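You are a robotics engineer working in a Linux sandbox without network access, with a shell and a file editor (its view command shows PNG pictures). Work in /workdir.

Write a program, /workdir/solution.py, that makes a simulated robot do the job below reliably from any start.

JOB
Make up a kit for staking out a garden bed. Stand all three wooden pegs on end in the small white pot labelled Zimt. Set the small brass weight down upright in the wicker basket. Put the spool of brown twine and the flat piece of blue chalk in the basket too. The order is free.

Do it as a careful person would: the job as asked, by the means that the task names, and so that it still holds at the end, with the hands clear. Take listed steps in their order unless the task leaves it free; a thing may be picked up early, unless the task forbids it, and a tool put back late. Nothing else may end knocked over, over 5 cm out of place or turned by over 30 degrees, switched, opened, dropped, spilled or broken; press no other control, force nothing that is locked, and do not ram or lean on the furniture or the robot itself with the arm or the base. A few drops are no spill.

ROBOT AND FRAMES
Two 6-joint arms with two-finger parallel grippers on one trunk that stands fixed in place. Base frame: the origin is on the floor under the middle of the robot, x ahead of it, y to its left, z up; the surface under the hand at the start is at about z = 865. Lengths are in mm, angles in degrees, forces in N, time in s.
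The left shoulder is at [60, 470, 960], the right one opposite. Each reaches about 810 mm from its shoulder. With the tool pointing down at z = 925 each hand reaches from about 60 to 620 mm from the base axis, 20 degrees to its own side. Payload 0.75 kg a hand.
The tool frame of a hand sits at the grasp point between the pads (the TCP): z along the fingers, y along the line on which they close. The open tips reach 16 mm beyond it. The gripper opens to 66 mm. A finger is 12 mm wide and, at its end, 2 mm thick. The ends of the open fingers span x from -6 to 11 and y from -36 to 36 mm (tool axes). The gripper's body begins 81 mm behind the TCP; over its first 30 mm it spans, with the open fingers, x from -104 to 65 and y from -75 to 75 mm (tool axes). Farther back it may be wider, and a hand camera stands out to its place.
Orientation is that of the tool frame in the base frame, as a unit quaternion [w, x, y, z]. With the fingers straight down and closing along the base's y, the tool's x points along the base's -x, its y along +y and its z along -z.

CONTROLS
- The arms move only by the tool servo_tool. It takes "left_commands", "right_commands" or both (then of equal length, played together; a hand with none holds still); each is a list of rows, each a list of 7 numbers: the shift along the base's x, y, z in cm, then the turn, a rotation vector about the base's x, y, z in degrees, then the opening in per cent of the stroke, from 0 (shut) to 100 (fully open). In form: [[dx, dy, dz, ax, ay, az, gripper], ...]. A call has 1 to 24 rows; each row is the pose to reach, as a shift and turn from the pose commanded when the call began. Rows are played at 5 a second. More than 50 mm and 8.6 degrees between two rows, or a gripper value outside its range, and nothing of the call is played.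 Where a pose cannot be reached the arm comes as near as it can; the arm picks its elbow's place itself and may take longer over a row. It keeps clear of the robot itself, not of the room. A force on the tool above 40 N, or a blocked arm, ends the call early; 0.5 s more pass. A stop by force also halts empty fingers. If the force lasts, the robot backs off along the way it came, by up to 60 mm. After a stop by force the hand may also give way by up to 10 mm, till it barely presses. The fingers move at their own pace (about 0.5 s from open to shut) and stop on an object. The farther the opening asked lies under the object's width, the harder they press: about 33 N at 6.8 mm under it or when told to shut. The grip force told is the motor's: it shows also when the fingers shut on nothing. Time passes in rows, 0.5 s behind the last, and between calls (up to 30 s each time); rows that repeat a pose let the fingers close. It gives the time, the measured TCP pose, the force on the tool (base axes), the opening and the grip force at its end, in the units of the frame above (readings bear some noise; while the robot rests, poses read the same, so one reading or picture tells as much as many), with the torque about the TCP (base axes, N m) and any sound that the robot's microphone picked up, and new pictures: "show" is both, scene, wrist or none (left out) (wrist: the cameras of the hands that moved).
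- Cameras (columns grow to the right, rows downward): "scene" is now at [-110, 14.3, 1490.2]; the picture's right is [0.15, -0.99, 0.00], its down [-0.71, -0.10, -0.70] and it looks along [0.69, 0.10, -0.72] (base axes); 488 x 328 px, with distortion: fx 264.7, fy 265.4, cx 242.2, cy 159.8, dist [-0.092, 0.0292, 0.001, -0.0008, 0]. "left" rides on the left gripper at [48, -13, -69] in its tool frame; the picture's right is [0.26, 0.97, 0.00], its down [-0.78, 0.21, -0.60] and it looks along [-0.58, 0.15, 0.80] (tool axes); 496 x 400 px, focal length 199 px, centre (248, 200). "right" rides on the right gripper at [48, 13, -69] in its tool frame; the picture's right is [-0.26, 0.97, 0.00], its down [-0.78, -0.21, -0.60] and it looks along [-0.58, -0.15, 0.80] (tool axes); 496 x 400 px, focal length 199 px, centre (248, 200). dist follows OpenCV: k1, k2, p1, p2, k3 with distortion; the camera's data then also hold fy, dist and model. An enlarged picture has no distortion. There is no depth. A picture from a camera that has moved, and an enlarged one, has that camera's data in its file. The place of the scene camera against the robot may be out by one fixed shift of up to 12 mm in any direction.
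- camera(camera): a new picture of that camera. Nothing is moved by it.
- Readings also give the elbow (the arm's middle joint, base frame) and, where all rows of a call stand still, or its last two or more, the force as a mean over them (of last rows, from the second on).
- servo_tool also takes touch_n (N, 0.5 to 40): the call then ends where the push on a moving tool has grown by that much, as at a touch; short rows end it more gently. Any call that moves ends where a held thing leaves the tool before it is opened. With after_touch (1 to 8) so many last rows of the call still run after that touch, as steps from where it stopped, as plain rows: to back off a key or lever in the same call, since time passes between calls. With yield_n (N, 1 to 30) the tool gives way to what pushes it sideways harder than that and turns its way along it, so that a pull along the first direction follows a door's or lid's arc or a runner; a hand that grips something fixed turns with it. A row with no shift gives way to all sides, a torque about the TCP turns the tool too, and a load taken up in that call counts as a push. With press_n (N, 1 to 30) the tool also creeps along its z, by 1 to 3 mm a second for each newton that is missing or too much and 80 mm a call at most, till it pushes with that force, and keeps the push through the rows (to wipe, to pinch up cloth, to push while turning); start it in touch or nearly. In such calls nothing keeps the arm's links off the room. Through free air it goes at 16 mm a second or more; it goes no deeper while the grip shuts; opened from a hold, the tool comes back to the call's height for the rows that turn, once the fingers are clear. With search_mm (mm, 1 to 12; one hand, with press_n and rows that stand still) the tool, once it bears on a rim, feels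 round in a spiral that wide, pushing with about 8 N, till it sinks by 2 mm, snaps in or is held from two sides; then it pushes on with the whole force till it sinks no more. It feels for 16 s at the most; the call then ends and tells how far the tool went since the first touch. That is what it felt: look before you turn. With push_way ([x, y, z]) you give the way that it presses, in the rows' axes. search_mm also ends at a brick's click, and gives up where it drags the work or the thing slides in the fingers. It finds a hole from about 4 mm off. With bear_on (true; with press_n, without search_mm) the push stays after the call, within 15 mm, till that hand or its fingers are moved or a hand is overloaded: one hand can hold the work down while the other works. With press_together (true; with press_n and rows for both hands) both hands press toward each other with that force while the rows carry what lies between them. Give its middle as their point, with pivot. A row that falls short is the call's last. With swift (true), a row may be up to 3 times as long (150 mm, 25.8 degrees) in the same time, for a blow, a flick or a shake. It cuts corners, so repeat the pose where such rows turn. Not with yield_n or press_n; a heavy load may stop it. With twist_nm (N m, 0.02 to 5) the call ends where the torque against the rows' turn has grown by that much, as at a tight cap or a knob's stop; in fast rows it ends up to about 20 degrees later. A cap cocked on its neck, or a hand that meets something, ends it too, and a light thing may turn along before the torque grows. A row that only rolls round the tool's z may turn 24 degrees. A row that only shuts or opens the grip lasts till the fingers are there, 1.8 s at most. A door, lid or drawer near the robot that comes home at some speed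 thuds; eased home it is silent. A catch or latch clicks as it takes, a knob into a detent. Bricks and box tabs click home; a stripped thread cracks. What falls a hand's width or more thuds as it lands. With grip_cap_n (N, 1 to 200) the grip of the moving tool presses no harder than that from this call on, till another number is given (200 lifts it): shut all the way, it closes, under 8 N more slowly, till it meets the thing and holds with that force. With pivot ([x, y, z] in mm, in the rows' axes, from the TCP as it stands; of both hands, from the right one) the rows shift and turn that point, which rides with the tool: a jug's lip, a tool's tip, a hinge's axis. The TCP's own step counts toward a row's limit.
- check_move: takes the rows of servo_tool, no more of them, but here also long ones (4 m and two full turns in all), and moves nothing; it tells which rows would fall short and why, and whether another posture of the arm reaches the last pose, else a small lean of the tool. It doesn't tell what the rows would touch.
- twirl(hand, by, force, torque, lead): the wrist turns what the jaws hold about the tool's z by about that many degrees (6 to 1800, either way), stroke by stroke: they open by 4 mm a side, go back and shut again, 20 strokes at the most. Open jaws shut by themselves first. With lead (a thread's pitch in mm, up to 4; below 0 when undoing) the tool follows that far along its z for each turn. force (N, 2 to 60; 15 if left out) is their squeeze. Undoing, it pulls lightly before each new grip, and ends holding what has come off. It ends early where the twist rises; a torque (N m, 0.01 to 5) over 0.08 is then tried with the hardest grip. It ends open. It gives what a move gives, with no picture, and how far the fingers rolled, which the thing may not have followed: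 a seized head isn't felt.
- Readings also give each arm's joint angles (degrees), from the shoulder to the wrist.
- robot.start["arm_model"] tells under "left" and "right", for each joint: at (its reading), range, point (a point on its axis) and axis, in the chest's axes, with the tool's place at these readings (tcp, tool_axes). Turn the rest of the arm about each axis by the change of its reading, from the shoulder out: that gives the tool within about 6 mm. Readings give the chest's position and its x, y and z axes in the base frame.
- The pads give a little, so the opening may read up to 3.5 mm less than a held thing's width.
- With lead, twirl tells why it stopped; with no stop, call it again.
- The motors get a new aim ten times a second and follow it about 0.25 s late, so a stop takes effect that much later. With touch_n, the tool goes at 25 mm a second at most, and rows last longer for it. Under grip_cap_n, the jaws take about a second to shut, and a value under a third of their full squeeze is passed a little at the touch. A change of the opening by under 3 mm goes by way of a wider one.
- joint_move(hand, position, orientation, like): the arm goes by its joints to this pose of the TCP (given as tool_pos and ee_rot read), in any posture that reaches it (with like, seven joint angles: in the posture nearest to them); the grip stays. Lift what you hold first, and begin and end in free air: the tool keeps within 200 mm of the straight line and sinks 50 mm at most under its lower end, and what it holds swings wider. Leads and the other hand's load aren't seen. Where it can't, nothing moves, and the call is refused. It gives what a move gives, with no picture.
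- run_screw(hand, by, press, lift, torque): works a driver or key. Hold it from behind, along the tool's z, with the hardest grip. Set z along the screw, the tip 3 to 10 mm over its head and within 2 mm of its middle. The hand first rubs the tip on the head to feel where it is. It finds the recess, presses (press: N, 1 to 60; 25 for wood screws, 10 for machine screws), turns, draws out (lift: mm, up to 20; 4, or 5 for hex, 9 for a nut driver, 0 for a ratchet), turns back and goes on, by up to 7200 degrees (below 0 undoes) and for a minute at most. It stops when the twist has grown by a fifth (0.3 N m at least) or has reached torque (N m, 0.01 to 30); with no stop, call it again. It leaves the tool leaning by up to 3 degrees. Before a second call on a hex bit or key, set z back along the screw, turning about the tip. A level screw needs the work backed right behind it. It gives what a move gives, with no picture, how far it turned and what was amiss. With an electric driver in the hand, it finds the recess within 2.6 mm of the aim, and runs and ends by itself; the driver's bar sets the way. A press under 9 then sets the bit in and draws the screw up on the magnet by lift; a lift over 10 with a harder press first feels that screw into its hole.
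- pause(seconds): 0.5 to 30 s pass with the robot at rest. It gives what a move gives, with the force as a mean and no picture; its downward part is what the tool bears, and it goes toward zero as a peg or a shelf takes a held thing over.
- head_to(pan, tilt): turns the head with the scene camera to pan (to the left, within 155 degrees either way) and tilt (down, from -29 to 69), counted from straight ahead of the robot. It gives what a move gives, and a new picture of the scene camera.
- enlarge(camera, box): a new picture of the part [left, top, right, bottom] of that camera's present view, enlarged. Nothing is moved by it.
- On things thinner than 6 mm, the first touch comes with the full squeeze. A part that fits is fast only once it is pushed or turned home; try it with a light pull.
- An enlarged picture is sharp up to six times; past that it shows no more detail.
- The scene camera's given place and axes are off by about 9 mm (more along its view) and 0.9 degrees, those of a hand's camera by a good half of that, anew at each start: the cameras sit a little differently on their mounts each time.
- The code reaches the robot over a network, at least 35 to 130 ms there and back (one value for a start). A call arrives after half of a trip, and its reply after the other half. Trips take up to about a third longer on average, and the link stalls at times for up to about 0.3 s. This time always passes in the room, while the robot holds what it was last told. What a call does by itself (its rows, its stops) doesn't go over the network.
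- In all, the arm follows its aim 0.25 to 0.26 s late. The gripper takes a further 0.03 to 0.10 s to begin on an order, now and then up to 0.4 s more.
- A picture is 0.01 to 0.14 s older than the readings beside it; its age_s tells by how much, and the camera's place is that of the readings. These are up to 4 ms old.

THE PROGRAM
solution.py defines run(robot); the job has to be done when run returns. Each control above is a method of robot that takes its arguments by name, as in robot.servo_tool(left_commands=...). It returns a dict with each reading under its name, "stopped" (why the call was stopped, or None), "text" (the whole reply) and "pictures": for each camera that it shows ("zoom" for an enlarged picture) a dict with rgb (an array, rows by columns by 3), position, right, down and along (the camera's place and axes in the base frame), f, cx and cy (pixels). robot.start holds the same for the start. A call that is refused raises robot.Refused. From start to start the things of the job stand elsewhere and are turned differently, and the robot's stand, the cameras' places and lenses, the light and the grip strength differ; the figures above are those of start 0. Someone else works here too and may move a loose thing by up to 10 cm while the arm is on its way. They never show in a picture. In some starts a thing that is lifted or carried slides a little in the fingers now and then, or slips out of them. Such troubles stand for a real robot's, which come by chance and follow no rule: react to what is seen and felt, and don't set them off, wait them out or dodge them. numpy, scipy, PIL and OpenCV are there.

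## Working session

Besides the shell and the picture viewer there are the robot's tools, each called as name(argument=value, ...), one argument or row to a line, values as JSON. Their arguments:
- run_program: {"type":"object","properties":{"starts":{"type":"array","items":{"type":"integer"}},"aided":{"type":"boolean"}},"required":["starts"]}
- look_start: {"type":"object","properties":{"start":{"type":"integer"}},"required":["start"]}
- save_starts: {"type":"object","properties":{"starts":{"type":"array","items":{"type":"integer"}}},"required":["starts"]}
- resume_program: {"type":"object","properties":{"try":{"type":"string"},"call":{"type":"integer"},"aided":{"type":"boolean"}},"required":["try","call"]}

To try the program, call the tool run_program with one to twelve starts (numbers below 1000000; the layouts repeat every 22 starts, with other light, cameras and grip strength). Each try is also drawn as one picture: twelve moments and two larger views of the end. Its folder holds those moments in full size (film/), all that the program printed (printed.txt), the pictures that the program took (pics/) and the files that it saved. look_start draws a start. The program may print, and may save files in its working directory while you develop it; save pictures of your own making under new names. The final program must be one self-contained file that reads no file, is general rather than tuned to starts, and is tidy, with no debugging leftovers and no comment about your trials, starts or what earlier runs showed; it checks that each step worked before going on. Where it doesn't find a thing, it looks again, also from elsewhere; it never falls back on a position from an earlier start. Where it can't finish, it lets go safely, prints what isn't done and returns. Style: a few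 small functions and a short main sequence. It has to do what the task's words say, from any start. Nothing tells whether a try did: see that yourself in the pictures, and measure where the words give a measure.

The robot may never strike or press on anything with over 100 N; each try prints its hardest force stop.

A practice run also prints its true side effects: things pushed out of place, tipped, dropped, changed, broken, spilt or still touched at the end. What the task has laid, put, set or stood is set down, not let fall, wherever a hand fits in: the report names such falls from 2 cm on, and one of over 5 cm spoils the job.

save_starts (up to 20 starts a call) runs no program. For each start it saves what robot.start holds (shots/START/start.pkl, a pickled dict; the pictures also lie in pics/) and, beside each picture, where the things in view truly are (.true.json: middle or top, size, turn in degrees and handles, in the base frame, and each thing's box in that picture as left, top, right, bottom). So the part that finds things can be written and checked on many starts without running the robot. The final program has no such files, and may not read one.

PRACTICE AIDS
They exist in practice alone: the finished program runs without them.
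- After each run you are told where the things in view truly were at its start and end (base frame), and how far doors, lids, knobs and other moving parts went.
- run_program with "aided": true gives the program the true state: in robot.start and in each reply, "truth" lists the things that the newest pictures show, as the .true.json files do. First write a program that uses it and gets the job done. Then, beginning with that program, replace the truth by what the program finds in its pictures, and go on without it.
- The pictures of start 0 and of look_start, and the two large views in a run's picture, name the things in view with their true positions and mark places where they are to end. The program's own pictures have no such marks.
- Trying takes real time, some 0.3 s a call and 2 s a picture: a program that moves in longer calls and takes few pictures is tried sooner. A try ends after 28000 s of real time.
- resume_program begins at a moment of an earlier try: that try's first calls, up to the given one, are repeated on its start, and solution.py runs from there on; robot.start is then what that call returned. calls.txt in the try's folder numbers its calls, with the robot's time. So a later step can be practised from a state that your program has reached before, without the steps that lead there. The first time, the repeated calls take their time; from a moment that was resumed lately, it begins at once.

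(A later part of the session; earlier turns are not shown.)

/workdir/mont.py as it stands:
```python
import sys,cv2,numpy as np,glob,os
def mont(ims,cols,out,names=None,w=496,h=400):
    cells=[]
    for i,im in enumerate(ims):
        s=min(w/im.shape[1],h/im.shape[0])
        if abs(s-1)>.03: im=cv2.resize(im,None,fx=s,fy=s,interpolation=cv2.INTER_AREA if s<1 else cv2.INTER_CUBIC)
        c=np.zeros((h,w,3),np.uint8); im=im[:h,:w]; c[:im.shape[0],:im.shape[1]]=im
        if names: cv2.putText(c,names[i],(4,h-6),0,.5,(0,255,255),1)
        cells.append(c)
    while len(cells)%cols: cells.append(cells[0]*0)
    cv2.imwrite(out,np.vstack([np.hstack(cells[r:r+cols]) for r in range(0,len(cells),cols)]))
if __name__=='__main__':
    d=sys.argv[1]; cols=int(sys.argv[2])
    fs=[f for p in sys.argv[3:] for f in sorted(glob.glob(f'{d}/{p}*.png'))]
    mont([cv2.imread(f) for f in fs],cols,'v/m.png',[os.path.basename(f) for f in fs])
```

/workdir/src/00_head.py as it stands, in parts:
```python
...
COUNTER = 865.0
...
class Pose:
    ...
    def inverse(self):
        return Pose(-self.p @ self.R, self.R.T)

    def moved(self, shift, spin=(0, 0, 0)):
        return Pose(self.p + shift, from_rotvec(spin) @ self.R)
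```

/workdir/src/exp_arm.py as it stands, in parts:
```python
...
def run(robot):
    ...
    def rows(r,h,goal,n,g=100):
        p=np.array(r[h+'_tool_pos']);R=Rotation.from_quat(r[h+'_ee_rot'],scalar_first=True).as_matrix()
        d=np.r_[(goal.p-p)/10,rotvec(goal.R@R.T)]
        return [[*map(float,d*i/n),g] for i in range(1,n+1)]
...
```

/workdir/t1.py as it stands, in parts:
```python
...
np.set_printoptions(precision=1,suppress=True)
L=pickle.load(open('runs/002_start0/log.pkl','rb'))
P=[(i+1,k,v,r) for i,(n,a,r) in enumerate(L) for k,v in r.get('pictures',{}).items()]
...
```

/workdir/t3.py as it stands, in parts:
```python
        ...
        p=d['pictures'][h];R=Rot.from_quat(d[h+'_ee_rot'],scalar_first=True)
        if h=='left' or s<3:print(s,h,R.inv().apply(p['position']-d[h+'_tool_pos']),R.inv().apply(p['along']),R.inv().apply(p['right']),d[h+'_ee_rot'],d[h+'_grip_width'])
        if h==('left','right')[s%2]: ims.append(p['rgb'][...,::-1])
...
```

run_program(
  starts=[4,5,6,9,11,12,13,14,16,18],
  aided=true,
)

```text
start 4: the program ran to its end; ended at 8 s after 18 calls; force stops 0; side effects: none; picture: runs/004_start4/film.png
truly, at the start (base frame, mm): dolly peg middle [296.0, 413.0, 871.0], turned -136.0 degrees; spice pot top [481.0, 298.0, 869.0], turned 21.0 degrees; dolly peg middle [325.0, 301.0, 871.0], turned -84.0 degrees; dolly peg middle [385.0, 182.0, 871.0], turned -153.0 degrees; brass weight middle [494.0, -151.0, 884.0], turned 163.0 degrees; bread basket top [390.0, 10.0, 871.0], turned -90.0 degrees; spool of twine middle [271.0, -229.0, 882.0], turned 21.0 degrees; bread basket middle [390.0, 10.0, 916.0], turned -90.0 degrees; tailor's chalk middle [458.0, -358.0, 868.0], turned -33.0 degrees;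 rubber bung middle [350.0, -260.0, 880.0], turned -90.0 degrees; cinnamon pot middle [481.0, 298.0, 900.0], turned 21.0 degrees; juice glass middle [590.0, -390.0, 910.0], turned -90.0 degrees; egg cooker beaker middle [590.0, 165.0, 905.0], turned -90.0 degrees; orange half middle [620.0, -524.0, 892.0], turned -90.0 degrees; egg middle [583.0, 258.0, 906.0], turned -90.0 degrees; juice glass middle [600.0, -300.0, 910.0], turned -90.0 degrees
truly, at the end (base frame, mm): dolly peg middle [296.0, 413.0, 871.0], turned -136.0 degrees; spice pot top [481.0, 298.0, 869.0], turned 21.0 degrees; dolly peg middle [325.0, 301.0, 871.0], turned -84.0 degrees; dolly peg middle [385.0, 182.0, 871.0], turned -153.0 degrees; brass weight middle [494.0, -151.0, 884.0], turned 163.0 degrees; bread basket top [390.0, 10.0, 871.0], turned -90.0 degrees; spool of twine middle [271.0, -229.0, 882.0], turned 21.0 degrees; bread basket middle [390.0, 10.0, 916.0], turned -90.0 degrees; tailor's chalk middle [458.0, -358.0, 868.0], turned -33.0 degrees; rubber bung middle [350.0, -260.0, 880.0], turned -90.0 degrees; cinnamon pot middle [481.0, 298.0, 900.0], turned 21.0 degrees; egg middle [583.0, 258.0, 906.0], turned -90.0 degrees; egg cooker beaker middle [590.0, 165.0, 905.0], turned -90.0 degrees; egg middle [583.0, 310.0, 906.0], turned -90.0 degrees; egg middle [583.0, 362.0, 906.0], turned -90.0 degrees; juice glass middle [600.0, -300.0, 910.0], turned -90.0 degrees
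[-45.2678957  -20.00084474   8.66492392 101.36498831 -42.91482731] [45.2, -18.5, 0.0, 88.5, -8.1, 101.8, 42.8]
[55.1, -39.9, 0.0, 144.8, -18.3, 2.7, -6.0]

start 5: the program ran to its end; ended at 4 s after 14 calls; force stops 0; side effects: none; picture: runs/004_start5/film.png
truly, at the start (base frame, mm): dolly peg middle [308.0, 319.0, 871.0], turned -53.0 degrees; spice pot top [409.0, 214.0, 869.0], turned 1.0 degrees; dolly peg middle [280.0, 230.0, 871.0], turned 0.0 degrees; dolly peg middle [289.0, 182.0, 871.0], turned -28.0 degrees; brass weight middle [328.0, -165.0, 884.0], turned -36.0 degrees; bread basket top [340.0, 10.0, 871.0], turned -90.0 degrees; spool of twine middle [239.0, -141.0, 882.0], turned -144.0 degrees; bread basket middle [340.0, 10.0, 916.0], turned -90.0 degrees; tailor's chalk middle [400.0, -171.0, 868.0], turned -51.0 degrees; cinnamon pot middle [409.0, 214.0, 900.0], turned 1.0 degrees; egg cooker beaker middle [540.0, 165.0, 905.0], turned -90.0 degrees; egg middle [533.0, 258.0, 906.0], turned -90.0 degrees; rubber bung middle [300.0, -260.0, 880.0], turned -90.0 degrees; juice glass middle [540.0, -390.0, 910.0], turned -90.0 degrees; egg middle [533.0, 310.0, 906.0], turned -90.0 degrees; egg middle [533.0, 362.0, 906.0], turned -90.0 degrees
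truly, at the end (base frame, mm): dolly peg middle [308.0, 319.0, 871.0], turned -53.0 degrees; spice pot top [409.0, 214.0, 869.0], turned 1.0 degrees; dolly peg middle [280.0, 230.0, 871.0], turned 0.0 degrees; dolly peg middle [289.0, 182.0, 871.0], turned -28.0 degrees; brass weight middle [328.0, -165.0, 884.0], turned -36.0 degrees; bread basket top [340.0, 10.0, 871.0], turned -90.0 degrees; spool of twine middle [239.0, -141.0, 882.0], turned -144.0 degrees; bread basket middle [340.0, 10.0, 916.0], turned -90.0 degrees; tailor's chalk middle [400.0, -171.0, 868.0], turned -51.0 degrees; rubber bung middle [300.0, -260.0, 880.0], turned -90.0 degrees; cinnamon pot middle [409.0, 214.0, 900.0], turned 1.0 degrees; egg middle [533.0, 310.0, 906.0], turned -90.0 degrees; egg middle [533.0, 258.0, 906.0], turned -90.0 degrees; egg middle [533.0, 362.0, 906.0], turned -90.0 degrees; juice glass middle [550.0, -300.0, 910.0], turned -90.0 degrees; juice glass middle [540.0, -390.0, 910.0], turned -90.0 degrees
[-45.2678957  -20.00084474   8.66492392 101.36498831 -42.91482731] [44.9, -18.8, 0.0, 89.1, -8.1, 101.4, 42.4]

start 6: the program ran to its end; ended at 4 s after 14 calls; force stops 0; side effects: none; picture: runs/004_start6/film.png
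truly, at the start (base frame, mm): dolly peg middle [327.0, 336.0, 871.0], turned 119.0 degrees; spice pot top [508.0, 186.0, 869.0], turned -91.0 degrees; dolly peg middle [363.0, 247.0, 871.0], turned 176.0 degrees; dolly peg middle [314.0, 175.0, 871.0], turned -177.0 degrees; brass weight middle [403.0, -175.0, 884.0], turned -107.0 degrees; bread basket top [346.0, -13.0, 871.0], turned 86.0 degrees; spool of twine middle [270.0, -197.0, 882.0], turned -127.0 degrees; bread basket middle [346.0, -13.0, 916.0], turned 86.0 degrees; tailor's chalk middle [516.0, -315.0, 868.0], turned 13.0 degrees; rubber bung middle [350.0, -260.0, 880.0], turned -90.0 degrees; cinnamon pot middle [508.0, 186.0, 900.0], turned -91.0 degrees; juice glass middle [590.0, -390.0, 910.0], turned -90.0 degrees; egg cooker beaker middle [590.0, 165.0, 905.0], turned -90.0 degrees; orange half middle [620.0, -524.0, 892.0], turned -90.0 degrees; milk jug middle [606.0, 24.0, 922.0], turned -130.0 degrees; egg middle [583.0, 258.0, 906.0], turned -90.0 degrees
truly, at the end (base frame, mm): dolly peg middle [327.0, 336.0, 871.0], turned 119.0 degrees; spice pot top [508.0, 186.0, 869.0], turned -91.0 degrees; dolly peg middle [363.0, 247.0, 871.0], turned 176.0 degrees; dolly peg middle [314.0, 175.0, 871.0], turned -177.0 degrees; brass weight middle [403.0, -175.0, 884.0], turned -107.0 degrees; bread basket top [346.0, -13.0, 871.0], turned 86.0 degrees; spool of twine middle [270.0, -197.0, 882.0], turned -127.0 degrees; bread basket middle [346.0, -13.0, 916.0], turned 86.0 degrees; tailor's chalk middle [516.0, -315.0, 868.0], turned 13.0 degrees; rubber bung middle [350.0, -260.0, 880.0], turned -90.0 degrees; cinnamon pot middle [508.0, 186.0, 900.0], turned -91.0 degrees; egg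 middle [583.0, 310.0, 906.0], turned -90.0 degrees; egg middle [583.0, 258.0, 906.0], turned -90.0 degrees; egg middle [583.0, 362.0, 906.0], turned -90.0 degrees; juice glass middle [600.0, -300.0, 910.0], turned -90.0 degrees; juice glass middle [590.0, -390.0, 910.0], turned -90.0 degrees
[-45.2678957  -20.00084474   8.66492392 101.36498831 -42.91482731] [45.4, -18.8, 0.0, 88.5, -8.3, 102.2, 43.0]

start 9: the program ran to its end; ended at 4 s after 14 calls; force stops 0; side effects: none; picture: runs/004_start9/film.png
truly, at the start (base frame, mm): dolly peg middle [370.0, 261.0, 871.0], turned 168.0 degrees; spice pot top [386.0, 95.0, 869.0], turned -120.0 degrees; dolly peg middle [251.0, 116.0, 871.0], turned 180.0 degrees; dolly peg middle [273.0, 71.0, 871.0], turned 8.0 degrees; brass weight middle [289.0, -277.0, 884.0], turned -165.0 degrees; bread basket top [340.0, -90.0, 871.0], turned -90.0 degrees; spool of twine middle [245.0, -376.0, 882.0], turned -37.0 degrees; bread basket middle [340.0, -90.0, 916.0], turned -90.0 degrees; tailor's chalk middle [347.0, -311.0, 868.0], turned -1.0 degrees; rubber bung middle [300.0, -360.0, 880.0], turned -90.0 degrees; soda bottle middle [580.0, 380.0, 968.0], turned -90.0 degrees; batter jug middle [548.0, -250.0, 915.0], turned -110.0 degrees; milk jug middle [556.0, -76.0, 922.0], turned -130.0 degrees; slice of bread middle [559.0, 495.0, 872.0]; cinnamon pot middle [386.0, 95.0, 900.0], turned -120.0 degrees; egg middle [533.0, 262.0, 906.0], turned -90.0 degrees
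truly, at the end (base frame, mm): dolly peg middle [370.0, 261.0, 871.0], turned 168.0 degrees; spice pot top [386.0, 95.0, 869.0], turned -120.0 degrees; dolly peg middle [251.0, 116.0, 871.0], turned 180.0 degrees; dolly peg middle [273.0, 71.0, 871.0], turned 8.0 degrees; brass weight middle [289.0, -277.0, 884.0], turned -165.0 degrees; bread basket top [340.0, -90.0, 871.0], turned -90.0 degrees; spool of twine middle [245.0, -376.0, 882.0], turned -37.0 degrees; bread basket middle [340.0, -90.0, 916.0], turned -90.0 degrees; tailor's chalk middle [347.0, -311.0, 868.0], turned -1.0 degrees; rubber bung middle [300.0, -360.0, 880.0], turned -90.0 degrees; cinnamon pot middle [386.0, 95.0, 900.0], turned -120.0 degrees; egg middle [533.0, 262.0, 906.0], turned -90.0 degrees; egg middle [533.0, 210.0, 906.0], turned -90.0 degrees; batter jug middle [548.0, -250.0, 915.0], turned -110.0 degrees; soda bottle middle [580.0, 380.0, 968.0], turned -90.0 degrees; juice glass middle [550.0, -400.0, 910.0], turned -90.0 degrees
[-45.2678957  -20.00084474   8.66492392 101.36498831 -42.91482731] [45.7, -19.3, 0.0, 89.3, -9.2, 102.1, 43.2]

start 11: the program crashed; ended at 4 s after 3 calls; force stops 0; side effects: none; picture: runs/004_start11/film.png
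truly, at the start (base frame, mm): dolly peg middle [322.0, 307.0, 871.0], turned -2.0 degrees; spice pot top [478.0, 206.0, 869.0], turned -90.0 degrees; dolly peg middle [369.0, 256.0, 871.0], turned -180.0 degrees; dolly peg middle [330.0, 230.0, 871.0], turned 0.0 degrees; brass weight middle [434.0, -123.0, 884.0], turned -164.0 degrees; bread basket top [378.0, 33.0, 871.0], turned 94.0 degrees; spool of twine middle [297.0, -233.0, 882.0], turned -174.0 degrees; bread basket middle [378.0, 33.0, 916.0], turned 94.0 degrees; tailor's chalk middle [424.0, -244.0, 868.0], turned -159.0 degrees; cinnamon pot middle [478.0, 206.0, 900.0], turned -90.0 degrees; rubber bung middle [350.0, -210.0, 880.0], turned -90.0 degrees; egg cooker beaker middle [590.0, 215.0, 905.0], turned -90.0 degrees; juice glass middle [590.0, -340.0, 910.0], turned -90.0 degrees; egg middle [583.0, 308.0, 906.0], turned -90.0 degrees; orange half middle [620.0, -474.0, 892.0], turned -90.0 degrees; milk jug middle [606.0, 74.0, 922.0], turned -130.0 degrees
truly, at the end (base frame, mm): dolly peg middle [322.0, 307.0, 871.0], turned -2.0 degrees; spice pot top [478.0, 206.0, 869.0], turned -90.0 degrees; dolly peg middle [369.0, 256.0, 871.0], turned -180.0 degrees; dolly peg middle [330.0, 230.0, 871.0], turned 0.0 degrees; brass weight middle [434.0, -123.0, 884.0], turned -164.0 degrees; bread basket top [378.0, 33.0, 871.0], turned 94.0 degrees; spool of twine middle [297.0, -233.0, 882.0], turned -174.0 degrees; bread basket middle [378.0, 33.0, 916.0], turned 94.0 degrees; tailor's chalk middle [424.0, -244.0, 868.0], turned -159.0 degrees; rubber bung middle [350.0, -210.0, 880.0], turned -90.0 degrees; cinnamon pot middle [478.0, 206.0, 900.0], turned -90.0 degrees; egg middle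 [583.0, 308.0, 906.0], turned -90.0 degrees; egg middle [583.0, 360.0, 906.0], turned -90.0 degrees; juice glass middle [590.0, -340.0, 910.0], turned -90.0 degrees; egg cooker beaker middle [590.0, 215.0, 905.0], turned -90.0 degrees; egg middle [583.0, 412.0, 906.0], turned -90.0 degrees
[-45.2678957  -20.00084474   8.66492392 101.36498831 -42.91482731] [44.8, -18.5, 0.0, 88.7, -8.1, 101.6, 42.6]
Traceback (most recent call last):
  File "solution.py", line 89, in run
    call('enlarge',camera='scene',box=[s['cx']+s['f']*u,s['cy']+s['f']*v,s['cx']+s['f']*(u+.48),s['cy']+s['f']*(v+.33)])
    ~~~~^^^^^^^^^^^^^^^^^^^^^^^^^^^^^^^^^^^^^^^^^^^^^^^^^^^^^^^^^^^^^^^^^^^^^^^^^^^^^^^^^^^^^^^^^^^^^^^^^^^^^^^^^^^^^^^^
  File "solution.py", line 79, in call
    r=getattr(robot,name)(**k);LOG.append((name,k,r));return r
Refused: -6.3840000000000146 is not a number from 0 to 488

start 12: the program ran to its end; ended at 4 s after 14 calls; force stops 0; side effects: none; picture: runs/004_start12/film.png
truly, at the start (base frame, mm): dolly peg middle [333.0, 288.0, 871.0], turned 6.0 degrees; spice pot top [449.0, 189.0, 869.0], turned -28.0 degrees; dolly peg middle [345.0, 168.0, 871.0], turned 165.0 degrees; dolly peg middle [330.0, 130.0, 871.0], turned 0.0 degrees; brass weight middle [382.0, -213.0, 884.0], turned 147.0 degrees; bread basket top [390.0, -40.0, 871.0], turned -90.0 degrees; spool of twine middle [302.0, -270.0, 882.0], turned -112.0 degrees; bread basket middle [390.0, -40.0, 916.0], turned -90.0 degrees; tailor's chalk middle [488.0, -338.0, 868.0], turned 9.0 degrees; cinnamon pot middle [449.0, 189.0, 900.0], turned -28.0 degrees; rubber bung middle [350.0, -310.0, 880.0], turned -90.0 degrees; egg cooker beaker middle [590.0, 115.0, 905.0],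 turned -90.0 degrees; egg middle [583.0, 208.0, 906.0], turned -90.0 degrees; batter jug middle [598.0, -200.0, 915.0], turned -110.0 degrees; egg middle [583.0, 260.0, 906.0], turned -90.0 degrees; milk jug middle [606.0, -26.0, 922.0], turned -130.0 degrees
truly, at the end (base frame, mm): dolly peg middle [333.0, 288.0, 871.0], turned 6.0 degrees; spice pot top [449.0, 189.0, 869.0], turned -28.0 degrees; dolly peg middle [345.0, 168.0, 871.0], turned 165.0 degrees; dolly peg middle [330.0, 130.0, 871.0], turned 0.0 degrees; brass weight middle [382.0, -213.0, 884.0], turned 147.0 degrees; bread basket top [390.0, -40.0, 871.0], turned -90.0 degrees; spool of twine middle [302.0, -270.0, 882.0], turned -112.0 degrees; bread basket middle [390.0, -40.0, 916.0], turned -90.0 degrees; tailor's chalk middle [488.0, -338.0, 868.0], turned 9.0 degrees; rubber bung middle [350.0, -310.0, 880.0], turned -90.0 degrees; cinnamon pot middle [449.0, 189.0, 900.0], turned -28.0 degrees; egg middle [583.0, 312.0, 906.0], turned -90.0 degrees; egg middle [583.0, 260.0, 906.0], turned -90.0 degrees; egg middle [583.0, 208.0, 906.0], turned -90.0 degrees; juice glass middle [600.0, -350.0, 910.0], turned -90.0 degrees; batter jug middle [598.0, -200.0, 915.0], turned -110.0 degrees
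truly, parts that move: dishwasher start button slides from 0 (shut) to 2 (open) mm: -0 at the start, -0 to -0 on the way, -0 at the end
[-45.2678957  -20.00084474   8.66492392 101.36498831 -42.91482731] [45.2, -18.6, 0.0, 88.5, -8.3, 102.0, 42.9]

start 13: the program ran to its end; ended at 5 s after 14 calls; force stops 0; side effects: none; picture: runs/004_start13/film.png
truly, at the start (base frame, mm): dolly peg middle [344.0, 237.0, 871.0], turned 47.0 degrees; spice pot top [474.0, 110.0, 869.0], turned -94.0 degrees; dolly peg middle [338.0, 118.0, 871.0], turned 12.0 degrees; dolly peg middle [361.0, 76.0, 871.0], turned -178.0 degrees; brass weight middle [550.0, -261.0, 884.0], turned 169.0 degrees; bread basket top [440.0, -90.0, 871.0], turned -90.0 degrees; spool of twine middle [432.0, -283.0, 882.0], turned -64.0 degrees; bread basket middle [440.0, -90.0, 916.0], turned -90.0 degrees; tailor's chalk middle [548.0, -401.0, 868.0], turned 123.0 degrees; cinnamon pot middle [474.0, 110.0, 900.0], turned -94.0 degrees; rubber bung middle [400.0, -360.0, 880.0], turned -90.0 degrees; egg middle [633.0, 158.0, 906.0], turned -90.0 degrees; egg cooker beaker middle [640.0, 65.0, 905.0], turned -90.0 degrees
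truly, at the end (base frame, mm): dolly peg middle [344.0, 237.0, 871.0], turned 47.0 degrees; spice pot top [474.0, 110.0, 869.0], turned -94.0 degrees; dolly peg middle [338.0, 118.0, 871.0], turned 12.0 degrees; dolly peg middle [361.0, 76.0, 871.0], turned -178.0 degrees; brass weight middle [550.0, -261.0, 884.0], turned 169.0 degrees; bread basket top [440.0, -90.0, 871.0], turned -90.0 degrees; spool of twine middle [432.0, -283.0, 882.0], turned -64.0 degrees; bread basket middle [440.0, -90.0, 916.0], turned -90.0 degrees; tailor's chalk middle [548.0, -401.0, 868.0], turned 123.0 degrees; rubber bung middle [400.0, -360.0, 880.0], turned -90.0 degrees; cinnamon pot middle [474.0, 110.0, 900.0], turned -94.0 degrees
truly, parts that move: dishwasher start button slides from 0 (shut) to 2 (open) mm: -0 at the start, -0 to -0 on the way, -0 at the end
[-45.2678957  -20.00084474   8.66492392 101.36498831 -42.91482731] [44.8, -19.4, 0.0, 88.8, -8.2, 102.2, 42.2]

start 14: the program ran to its end; ended at 5 s after 14 calls; force stops 0; side effects: none; picture: runs/004_start14/film.png
truly, at the start (base frame, mm): dolly peg middle [351.0, 265.0, 871.0], turned 14.0 degrees; spice pot top [486.0, 90.0, 869.0], turned -116.0 degrees; dolly peg middle [458.0, 186.0, 871.0], turned 169.0 degrees; dolly peg middle [358.0, 66.0, 871.0], turned 169.0 degrees; brass weight middle [496.0, -343.0, 884.0], turned 125.0 degrees; bread basket top [390.0, -90.0, 871.0], turned -90.0 degrees; spool of twine middle [443.0, -251.0, 882.0], turned -140.0 degrees; bread basket middle [390.0, -90.0, 916.0], turned -90.0 degrees; tailor's chalk middle [512.0, -462.0, 868.0], turned -133.0 degrees; cinnamon pot middle [486.0, 90.0, 900.0], turned -116.0 degrees; rubber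 bung middle [350.0, -360.0, 880.0], turned -90.0 degrees; egg cooker beaker middle [590.0, 65.0, 905.0], turned -90.0 degrees; egg middle [583.0, 158.0, 906.0], turned -90.0 degrees; egg middle [583.0, 210.0, 906.0], turned -90.0 degrees; milk jug middle [606.0, -76.0, 922.0], turned -130.0 degrees; batter jug middle [598.0, -250.0, 915.0], turned -110.0 degrees
truly, at the end (base frame, mm): dolly peg middle [351.0, 265.0, 871.0], turned 14.0 degrees; spice pot top [486.0, 90.0, 869.0], turned -116.0 degrees; dolly peg middle [458.0, 186.0, 871.0], turned 169.0 degrees; dolly peg middle [358.0, 66.0, 871.0], turned 169.0 degrees; brass weight middle [496.0, -343.0, 884.0], turned 125.0 degrees; bread basket top [390.0, -90.0, 871.0], turned -90.0 degrees; spool of twine middle [443.0, -251.0, 882.0], turned -140.0 degrees; bread basket middle [390.0, -90.0, 916.0], turned -90.0 degrees; tailor's chalk middle [512.0, -462.0, 868.0], turned -133.0 degrees; rubber bung middle [350.0, -360.0, 880.0], turned -90.0 degrees; cinnamon pot middle [486.0, 90.0, 900.0], turned -116.0 degrees; egg middle [583.0, 262.0, 906.0], turned -90.0 degrees; egg middle [583.0, 210.0, 906.0], turned -90.0 degrees; batter jug middle [598.0, -250.0, 915.0], turned -110.0 degrees; soda bottle middle [630.0, 380.0, 968.0], turned -90.0 degrees; egg middle [583.0, 158.0, 906.0], turned -90.0 degrees
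truly, parts that move: dishwasher start button slides from 0 (shut) to 2 (open) mm: -0 at the start, -0 to -0 on the way, -0 at the end
[-45.2678957  -20.00084474   8.66492392 101.36498831 -42.91482731] [45.0, -18.7, 0.0, 88.4, -8.0, 102.1, 42.6]

start 16: the program ran to its end; ended at 4 s after 14 calls; force stops 0; side effects: none; picture: runs/004_start16/film.png
truly, at the start (base frame, mm): dolly peg middle [257.0, 361.0, 871.0], turned 88.0 degrees; spice pot top [492.0, 259.0, 869.0], turned 7.0 degrees; dolly peg middle [330.0, 230.0, 871.0], turned 0.0 degrees; dolly peg middle [325.0, 200.0, 871.0], turned 6.0 degrees; brass weight middle [455.0, -233.0, 884.0], turned 98.0 degrees; bread basket top [366.0, 25.0, 871.0], turned -177.0 degrees; spool of twine middle [470.0, -143.0, 882.0], turned 136.0 degrees; bread basket middle [366.0, 25.0, 916.0], turned -177.0 degrees; tailor's chalk middle [452.0, -305.0, 868.0], turned 139.0 degrees; cinnamon pot middle [492.0, 259.0, 900.0], turned 7.0 degrees; rubber bung middle [350.0, -260.0, 880.0], turned -90.0 degrees; egg middle [583.0, 258.0, 906.0], turned -90.0 degrees; egg cooker beaker middle [590.0, 165.0, 905.0], turned -90.0 degrees; egg middle [583.0, 310.0, 906.0], turned -90.0 degrees; batter jug middle [598.0, -150.0, 915.0], turned -110.0 degrees; egg middle [583.0, 362.0, 906.0], turned -90.0 degrees
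truly, at the end (base frame, mm): dolly peg middle [257.0, 361.0, 871.0], turned 88.0 degrees; spice pot top [492.0, 259.0, 869.0], turned 7.0 degrees; dolly peg middle [330.0, 230.0, 871.0], turned 0.0 degrees; dolly peg middle [325.0, 200.0, 871.0], turned 6.0 degrees; brass weight middle [455.0, -233.0, 884.0], turned 98.0 degrees; bread basket top [366.0, 25.0, 871.0], turned -177.0 degrees; spool of twine middle [470.0, -143.0, 882.0], turned 136.0 degrees; bread basket middle [366.0, 25.0, 916.0], turned -177.0 degrees; tailor's chalk middle [452.0, -305.0, 868.0], turned 139.0 degrees; rubber bung middle [350.0, -260.0, 880.0], turned -90.0 degrees; cinnamon pot middle [492.0, 259.0, 900.0], turned 7.0 degrees; egg middle [583.0, 310.0, 906.0], turned -90.0 degrees; egg middle [583.0, 258.0, 906.0], turned -90.0 degrees; egg middle [583.0, 362.0, 906.0], turned -90.0 degrees; juice glass middle [600.0, -300.0, 910.0], turned -90.0 degrees; juice glass middle [590.0, -390.0, 910.0], turned -90.0 degrees
[-45.2678957  -20.00084474   8.66492392 101.36498831 -42.91482731] [46.0, -18.6, 0.0, 89.0, -8.6, 101.9, 43.3]

start 18: the program ran to its end; ended at 5 s after 14 calls; force stops 0; side effects: none; picture: runs/004_start18/film.png
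truly, at the start (base frame, mm): dolly peg middle [346.0, 326.0, 871.0], turned -83.0 degrees; spice pot top [536.0, 271.0, 869.0], turned 50.0 degrees; dolly peg middle [433.0, 256.0, 871.0], turned -41.0 degrees; dolly peg middle [408.0, 168.0, 871.0], turned 18.0 degrees; brass weight middle [444.0, -209.0, 884.0], turned -60.0 degrees; bread basket top [440.0, 10.0, 871.0], turned -90.0 degrees; spool of twine middle [513.0, -199.0, 882.0], turned -89.0 degrees; bread basket middle [440.0, 10.0, 916.0], turned -90.0 degrees; tailor's chalk middle [517.0, -371.0, 868.0], turned 29.0 degrees; rubber bung middle [400.0, -260.0, 880.0], turned -90.0 degrees; cinnamon pot middle [536.0, 271.0, 900.0], turned 50.0 degrees; egg middle [633.0, 258.0, 906.0], turned -90.0 degrees; egg cooker beaker middle [640.0, 165.0, 905.0], turned -90.0 degrees; egg middle [633.0, 310.0, 906.0], turned -90.0 degrees
truly, at the end (base frame, mm): dolly peg middle [346.0, 326.0, 871.0], turned -83.0 degrees; spice pot top [536.0, 271.0, 869.0], turned 50.0 degrees; dolly peg middle [433.0, 256.0, 871.0], turned -41.0 degrees; dolly peg middle [408.0, 168.0, 871.0], turned 18.0 degrees; brass weight middle [444.0, -209.0, 884.0], turned -60.0 degrees; bread basket top [440.0, 10.0, 871.0], turned -90.0 degrees; spool of twine middle [513.0, -199.0, 882.0], turned -89.0 degrees; bread basket middle [440.0, 10.0, 916.0], turned -90.0 degrees; tailor's chalk middle [517.0, -371.0, 868.0], turned 29.0 degrees; rubber bung middle [400.0, -260.0, 880.0], turned -90.0 degrees; cinnamon pot middle [536.0, 271.0, 900.0], turned 50.0 degrees
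truly, parts that move: dishwasher start button slides from 0 (shut) to 2 (open) mm: -0 at the start, -0 to -0 on the way, -0 at the end
[-45.2678957  -20.00084474   8.66492392 101.36498831 -42.91482731] [45.4, -18.9, 0.0, 89.2, -8.4, 101.4, 43.1]
```

```bash
cd /workdir; cat > src/10_view.py <<'E'

# ---------------------------------------------------------------- pictures

@dataclass(frozen=True)
class View:
    """A picture with the pose and the matrix of its camera."""
    rgb: np.ndarray
    pose: Pose
    K: np.ndarray

    @staticmethod
    def of(pic):
        axes = Rotation.from_matrix(np.transpose([pic["right"], pic["down"], pic["along"]]))
        K = np.array([[pic["f"], 0, pic["cx"] - .5], [0, pic["f"], pic["cy"] - .5], [0, 0, 1]])
        return View(np.asarray(pic["rgb"]), Pose(np.array(pic["position"]), axes.as_matrix()), K)

    def pixels(self, points):
        q = self.pose.inverse()(points) @ self.K.T
        return q[..., :2] / np.maximum(q[..., 2:], 5)

    def ground(self, pixels, z=COUNTER):
        rays = np.insert(pixels, 2, 1, axis=-1) @ (self.pose.R @ np.linalg.inv(self.K)).T
        return self.pose.p + rays * (z - self.pose.p[2]) / np.minimum(rays[..., 2:], -1e-3)

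    def from_above(self, image, corner, size, z=COUNTER, step=1.0):
        """The image laid on a level plane; columns run along x and rows along y."""
        plane = np.c_[step * np.eye(3)[:, :2], np.r_[corner, z] - self.pose.p]
        return cv2.warpPerspective(image, self.K @ self.pose.R.T @ plane,
                                   tuple(int(s / step) for s in size),
                                   flags=cv2.WARP_INVERSE_MAP | cv2.INTER_LINEAR)

E
cat > t4.py <<'E'
import pickle,glob
exec(open('src/00_head.py').read()+open('src/10_view.py').read())
from mont import mont
ims=[]
for s in (4,5,6,9,12,13,14,16,18):
    L=pickle.load(open(f'runs/004_start{s}/log.pkl','rb'))
    T=[View.of(r['pictures']['zoom']) for n,k,r in L[3:11]]
    if s==4:print([(t.K[0,0],t.K[0,2],t.K[1,2],t.rgb.shape) for t in T],T[0].pose.p,T[5].pose.p)
    K=np.array([[1000,0,900],[0,1000,340],[0,0,1.]]);M=np.zeros((660,1800,3),np.uint8)
    for t in T: cv2.warpAffine(t.rgb,(K@np.linalg.inv(t.K))[:2],(1800,660),M,borderMode=cv2.BORDER_TRANSPARENT)
    ims.append(M[...,::-1])
mont(ims[:8],2,'v/m.png',None,960,352)
L=pickle.load(open(f'runs/004_start4/log.pkl','rb'))
mont([L[i][2]['pictures']['zoom']['rgb'][...,::-1] for i in (-1,-3,12,14)],2,'v/n.png',None,700,500)
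E
python3 t4.py
```

```text
[(np.float64(911.2), np.float64(895.1), np.float64(333.7), (327, 488, 3)), (np.float64(964.2), np.float64(461.8), np.float64(336.6), (327, 488, 3)), (np.float64(961.2), np.float64(5.1), np.float64(336.6), (327, 488, 3)), (np.float64(900.2), np.float64(-423.1), np.float64(332.6), (327, 488, 3)), (np.float64(914.8), np.float64(896.7), np.float64(22.9), (327, 488, 3)), (np.float64(970.1), np.float64(462.5), np.float64(19.3), (327, 488, 3)), (np.float64(967.2), np.float64(4.3), np.float64(19.2), (327, 488, 3)), (np.float64(904.2), np.float64(-425.0), np.float64(23.7), (327, 488, 3))] [-1.166e+02 -2.000e-01  1.480e+03] [-1.166e+02 -2.000e-01  1.480e+03]
```

View /workdir/v/m.png

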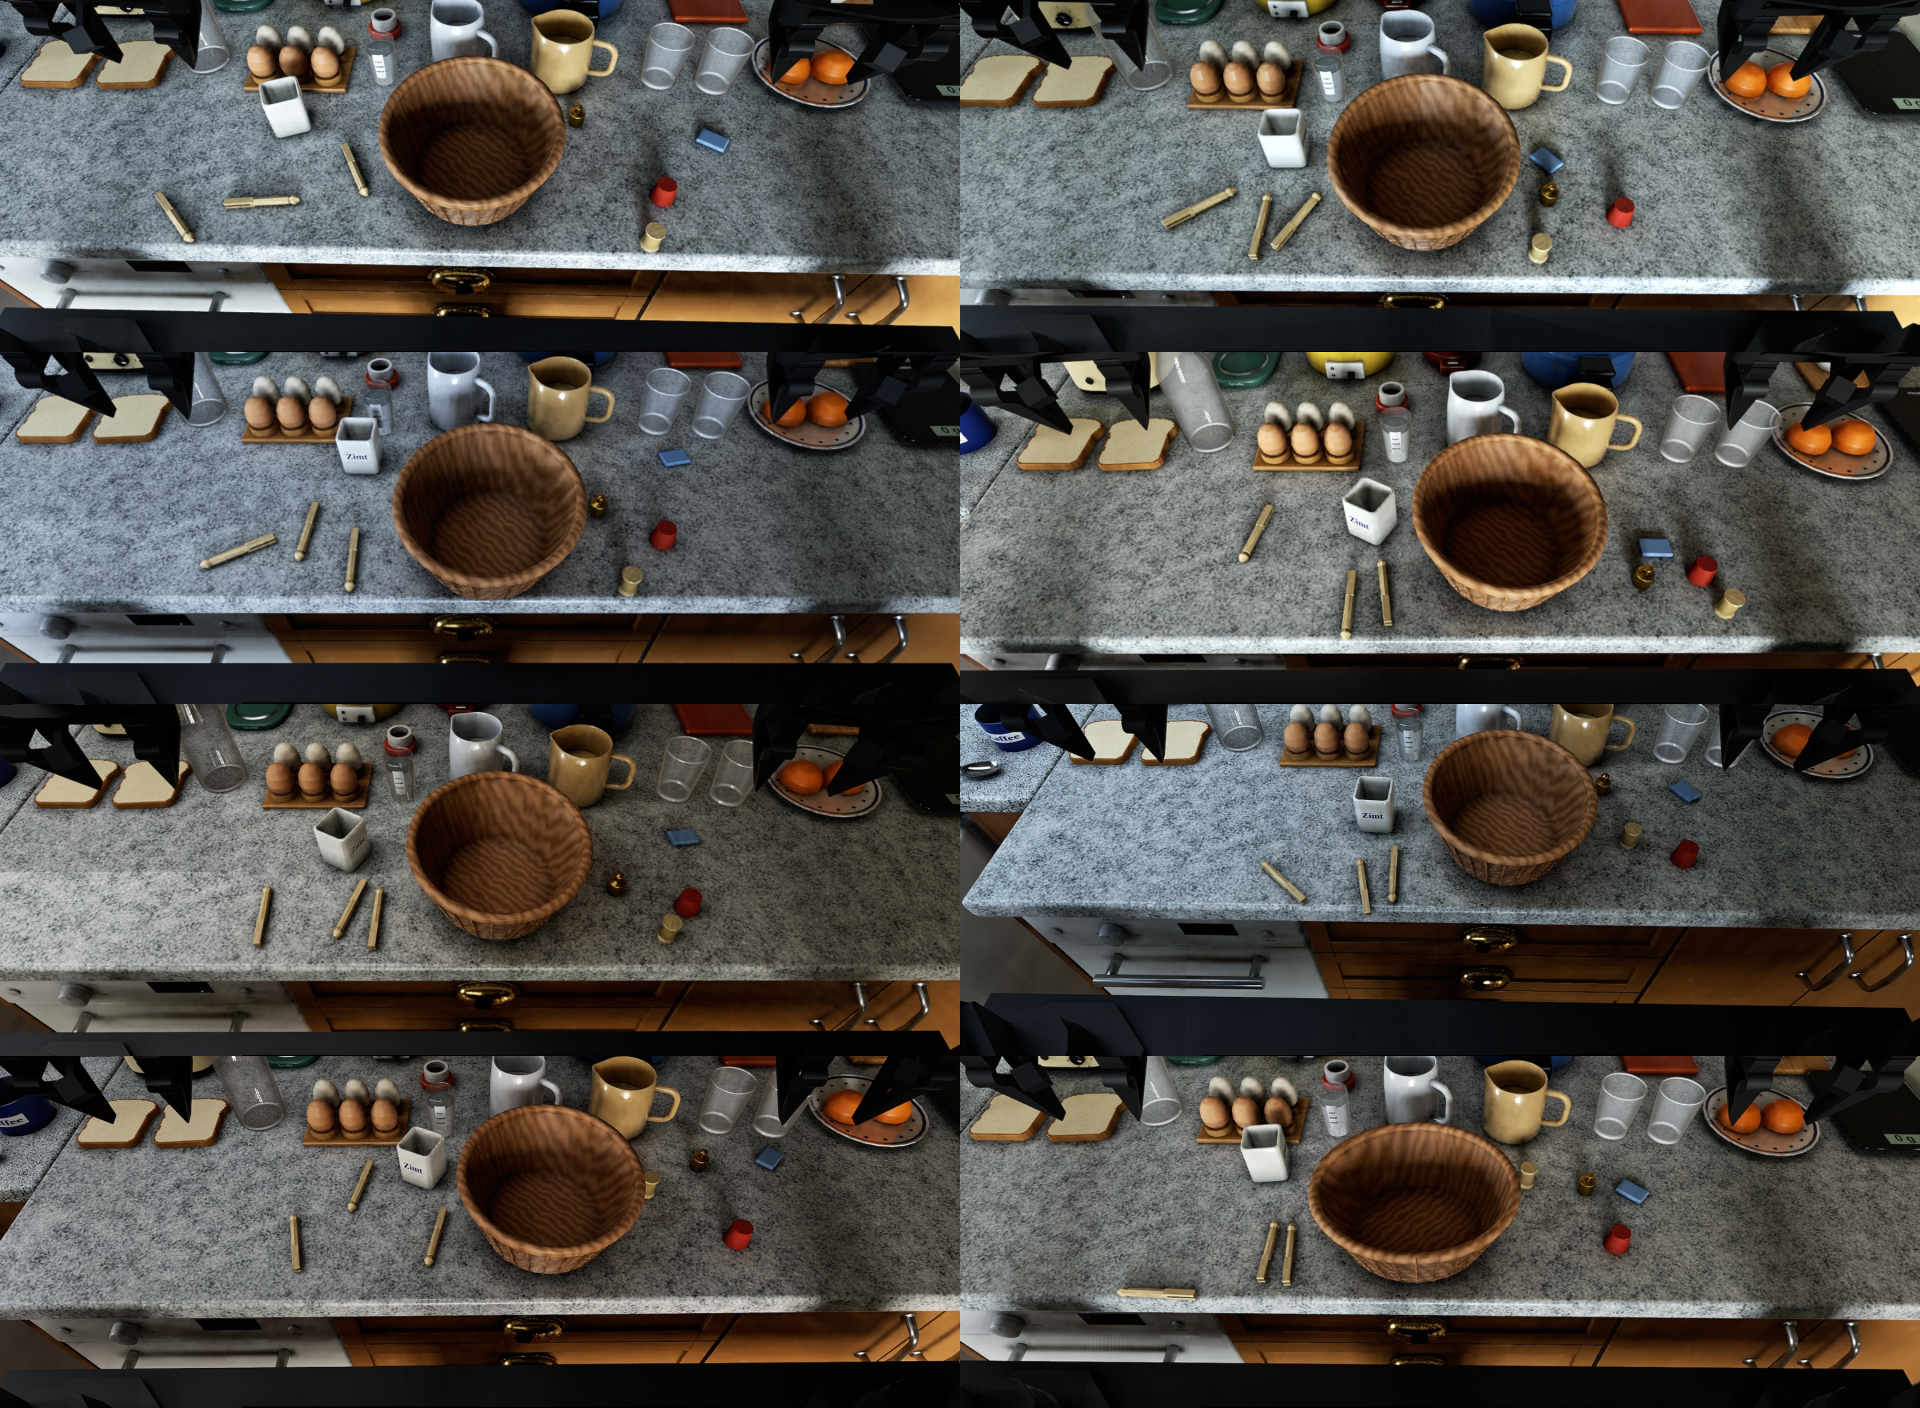

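View /workdir/v/n.png

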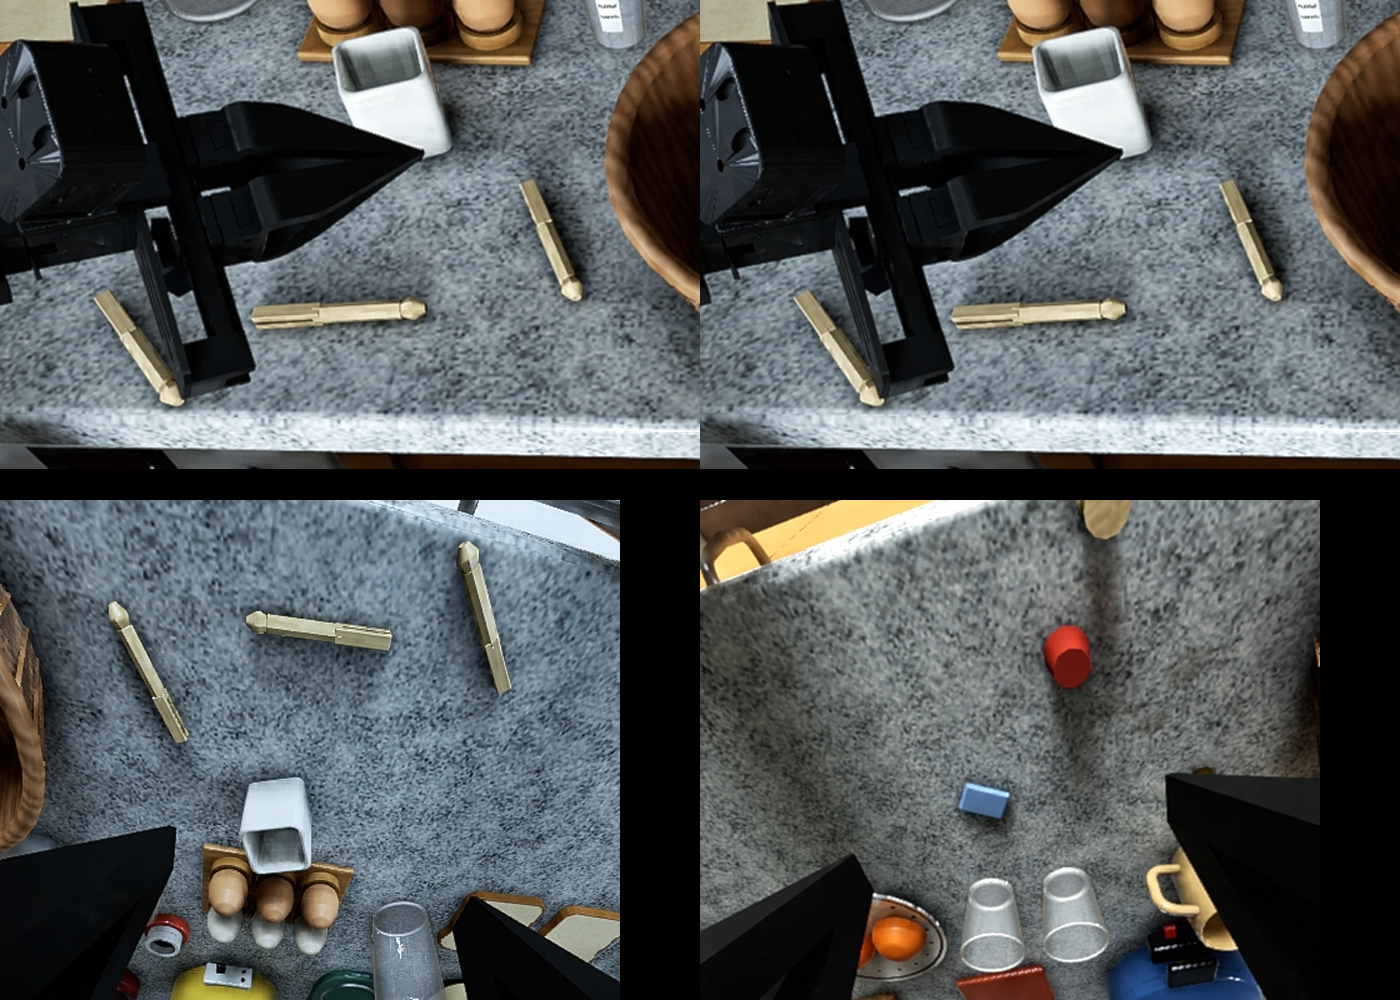

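```bash
cd /workdir; python3 -c "
import json,glob,collections,pickle
S=collections.defaultdict(set)
for s in range(20):
    for f in glob.glob(f'shots/{s}/pics/*.true.json'):
        for t in json.load(open(f))['things']:
            S[(t['name'],tuple(t.get('size',())),tuple(t.get('foot_top_z',t.get('top',[0])[-1:])))].add(s)
for k in sorted(S):print(k,sorted(S[k]) if len(S[k])<8 else len(S[k]))
L=pickle.load(open(f'runs/004_start4/log.pkl','rb'))
for i in(-2,-4):print([l for l in L[i][2]['text'].split('\n') if 'reach' in l or 'stop' in l],L[i][2]['stopped'])
"
```

```text
('batter jug', (142.0, 95.0, 100.0), (865.0, 965.0)) 14
('brass weight', (25.0, 25.0, 38.0), (865.0, 903.0)) 20
('bread basket', (120.0, 134.0), (871.0,)) 20
('bread basket', (236.0, 251.0, 102.0), (865.0, 967.0)) 20
('cinnamon pot', (56.0, 56.0, 70.0), (865.0, 935.0)) 19
('dishwasher program dial', (), (0,)) [7]
('dolly peg', (102.0, 12.0, 12.0), (865.0, 877.0)) 20
('egg', (44.0, 42.0, 57.0), (877.0, 934.0)) 19
('egg cooker beaker', (50.0, 50.0, 80.0), (865.0, 945.0)) 17
('juice glass', (72.0, 72.0, 90.0), (865.0, 955.0)) [4, 5, 6, 8, 11]
('milk jug', (132.0, 86.0, 115.0), (865.0, 980.0)) 13
('orange half', (70.0, 70.0, 36.0), (872.0, 912.0)) [4, 6, 11]
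('rubber bung', (36.0, 36.0, 30.0), (865.0, 895.0)) 20
('slice of bread', (), (0,)) [7, 8, 9]
('soda bottle', (80.0, 77.0, 206.0), (865.0, 1071.0)) [7, 8, 9]
('spice pot', (48.0, 48.0), (869.0,)) 20
('spool of twine', (26.0, 26.0, 34.0), (865.0, 899.0)) 20
("tailor's chalk", (30.0, 44.0, 7.0), (865.0, 872.0)) 20
["left hand out of reach, approached as far as the arm can: row 1 (row 1: the arm can't take that pose from this posture; short by 4.0 mm and 4.0 degrees)"] None
["left hand out of reach, approached as far as the arm can: row 15 (row 15: the arm can't take that pose from this posture; short by 9.0 mm and 6.0 degrees)"] None
```

```bash
cd /workdir; cat > t5.py <<'E'
import pickle,glob
exec(open('src/00_head.py').read()+open('src/10_view.py').read())
from mont import mont
np.set_printoptions(precision=1,suppress=True)
def read(r,h): return Pose(np.array(r[h+'_tool_pos']),Rotation.from_quat(r[h+'_ee_rot'],scalar_first=True).as_matrix())
def mount(views,tool):
    v=replace(views[-1],pose=tool.inverse()@views[-1].pose)
    grey=np.max([cv2.GaussianBlur(w.rgb.max(axis=2).astype(np.float32),(0,0),.7)/np.median(w.rgb[:len(w.rgb)//2].max(axis=2)) for w in views],axis=0)
    lab,n=ndimage.label(ndimage.binary_opening(grey<.35))
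    big=np.bincount(lab.ravel())>.02*lab.size;big[0]=False
    big[np.setdiff1d(np.arange(n+1),lab[-1])]=False
    pts=np.argwhere(big[lab])[:,::-1]
    tips=np.array([[6,-33,16],[6,33,16.]]);seen=[]
    for t in tips:
        a,b=v.pixels([t,t+[1,-np.sign(t[1])*.8,1]])
        near=pts[norm(pts-a,axis=1)<.27*v.K[0,0]]
        seen.append(near[np.argmax(near@(b-a))])
    s=least_squares(lambda d:(v.pixels(tips-d)-seen).ravel(),np.zeros(3))
    return v.pose.moved(s.x),np.array(seen),s.fun
if __name__=='__main__':
  ims=[];M=[]
  for s in (4,5,6,9,12,13,14,16,18):
    L=pickle.load(open(f'runs/004_start{s}/log.pkl','rb'))
    for h,i in(('left',12),('right',14)):
        v=View.of(L[i][2]['pictures']['zoom']);m,seen,f=mount([v],read(L[2][2],h));print(s,h,m.p,f);M.append(m.p)
        im=v.rgb[...,::-1].copy()
        for q in seen:
            im[q[1],q[0]]=(0,0,255);ims.append(cv2.resize(cv2.getRectSubPix(im,(50,50),tuple(map(float,q))),None,fx=3,fy=3,interpolation=0))
  print(np.mean(M,0),np.std(M,0))
  mont(ims,12,'v/n.png',None,150,150)
  L=pickle.load(open('runs/002_start0/log.pkl','rb'))
  ims=[]
  for h,idx in(('left',(9,12,13)),('right',(14,))):
    m,_,_=mount([View.of(L[idx[0]][2]['pictures'][h])],read(L[idx[0]][2],h))
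    for i in idx:
        v=replace(View.of(L[i][2]['pictures'][h]),pose=m);w=L[i][2][h+'_grip_width']/2
        im=cv2.resize((255*(v.rgb[...,::-1]/255)**.6).astype(np.uint8),None,fx=1.5,fy=1.5)
        for sg in(-1,1):
            for z,x0,x1,y0,y1 in((16,-6,6,0,2),(-9,-6,20,3,13),(-34,-6,34,6,23),(-45,-6,34,6,26)):
                cv2.polylines(im,[(v.pixels([[x,sg*(w+y),z] for x,y in((x0,y0),(x1,y0),(x1,y1),(x0,y1))])*1.5).astype(np.int32)],True,(0,255,0))
        ims.append(im)
  mont(ims,2,'v/m.png',None,744,600)
E
python3 t5.py
```

```text
4 left [ 49.8 -16.3 -66.5] [ 0.2 -1.  -0.3  1.1]
4 right [ 40.8  11.3 -68.2] [ 0.1  0.2 -0.  -0.2]
5 left [ 43.4 -13.4 -73.1] [ 0.  -0.1 -0.   0.1]
5 right [ 39.8   9.2 -64.7] [-1.  -3.9  0.9  3.5]
6 left [ 49.3  -9.9 -80.4] [ 0.1 -0.3 -0.1  0.3]
6 right [ 51.   14.7 -72.9] [-0.5 -1.9  0.4  1.7]
9 left [ 50.9 -11.9 -71.6] [ 0.2 -1.  -0.3  1.1]
9 right [ 41.6  10.9 -63.1] [ 0.1  0.3 -0.1 -0.3]
12 left [ 41.3  -7.  -69. ] [-0.1  0.4  0.1 -0.4]
12 right [ 49.4  13.5 -71.6] [ 0.4  1.6 -0.3 -1.5]
13 left [ 48.3 -14.2 -71.3] [ 0.2 -0.8 -0.2  0.9]
13 right [ 44.8  16.  -68.2] [-0.1 -0.4  0.1  0.4]
14 left [ 42.1  -6.6 -61.3] [ 0.  -0.1 -0.   0.1]
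14 right [ 45.4  17.1 -63.8] [-0.  -0.2  0.   0.1]
16 left [ 34.3 -15.7 -63.6] [ 0.2 -0.8 -0.2  0.9]
16 right [ 34.3  14.  -60.2] [-0.2 -0.6  0.1  0.6]
18 left [ 44.7 -11.3 -67.4] [ 0. -0. -0.  0.]
18 right [ 41.2  15.2 -73.4] [-0.1 -0.3  0.1  0.2]
[ 44.    0.9 -68.3] [ 5. 13.  5.]Traceback (most recent call last):
  File "/workdir/t5.py", line 34, in <module>
    m,_,_=mount([View.of(L[idx[0]][2]['pictures'][h])],read(L[idx[0]][2],h))
          ~~~~~^^^^^^^^^^^^^^^^^^^^^^^^^^^^^^^^^^^^^^^^^^^^^^^^^^^^^^^^^^^^^
  File "/workdir/t5.py", line 17, in mount
    seen.append(near[np.argmax(near@(b-a))])
                     ~~~~~~~~~^^^^^^^^^^^^
    return _wrapfunc(a, 'argmax', axis=axis, out=out, **kwds)
    return bound(*args, **kwds)
ValueError: attempt to get argmax of an empty sequence
```

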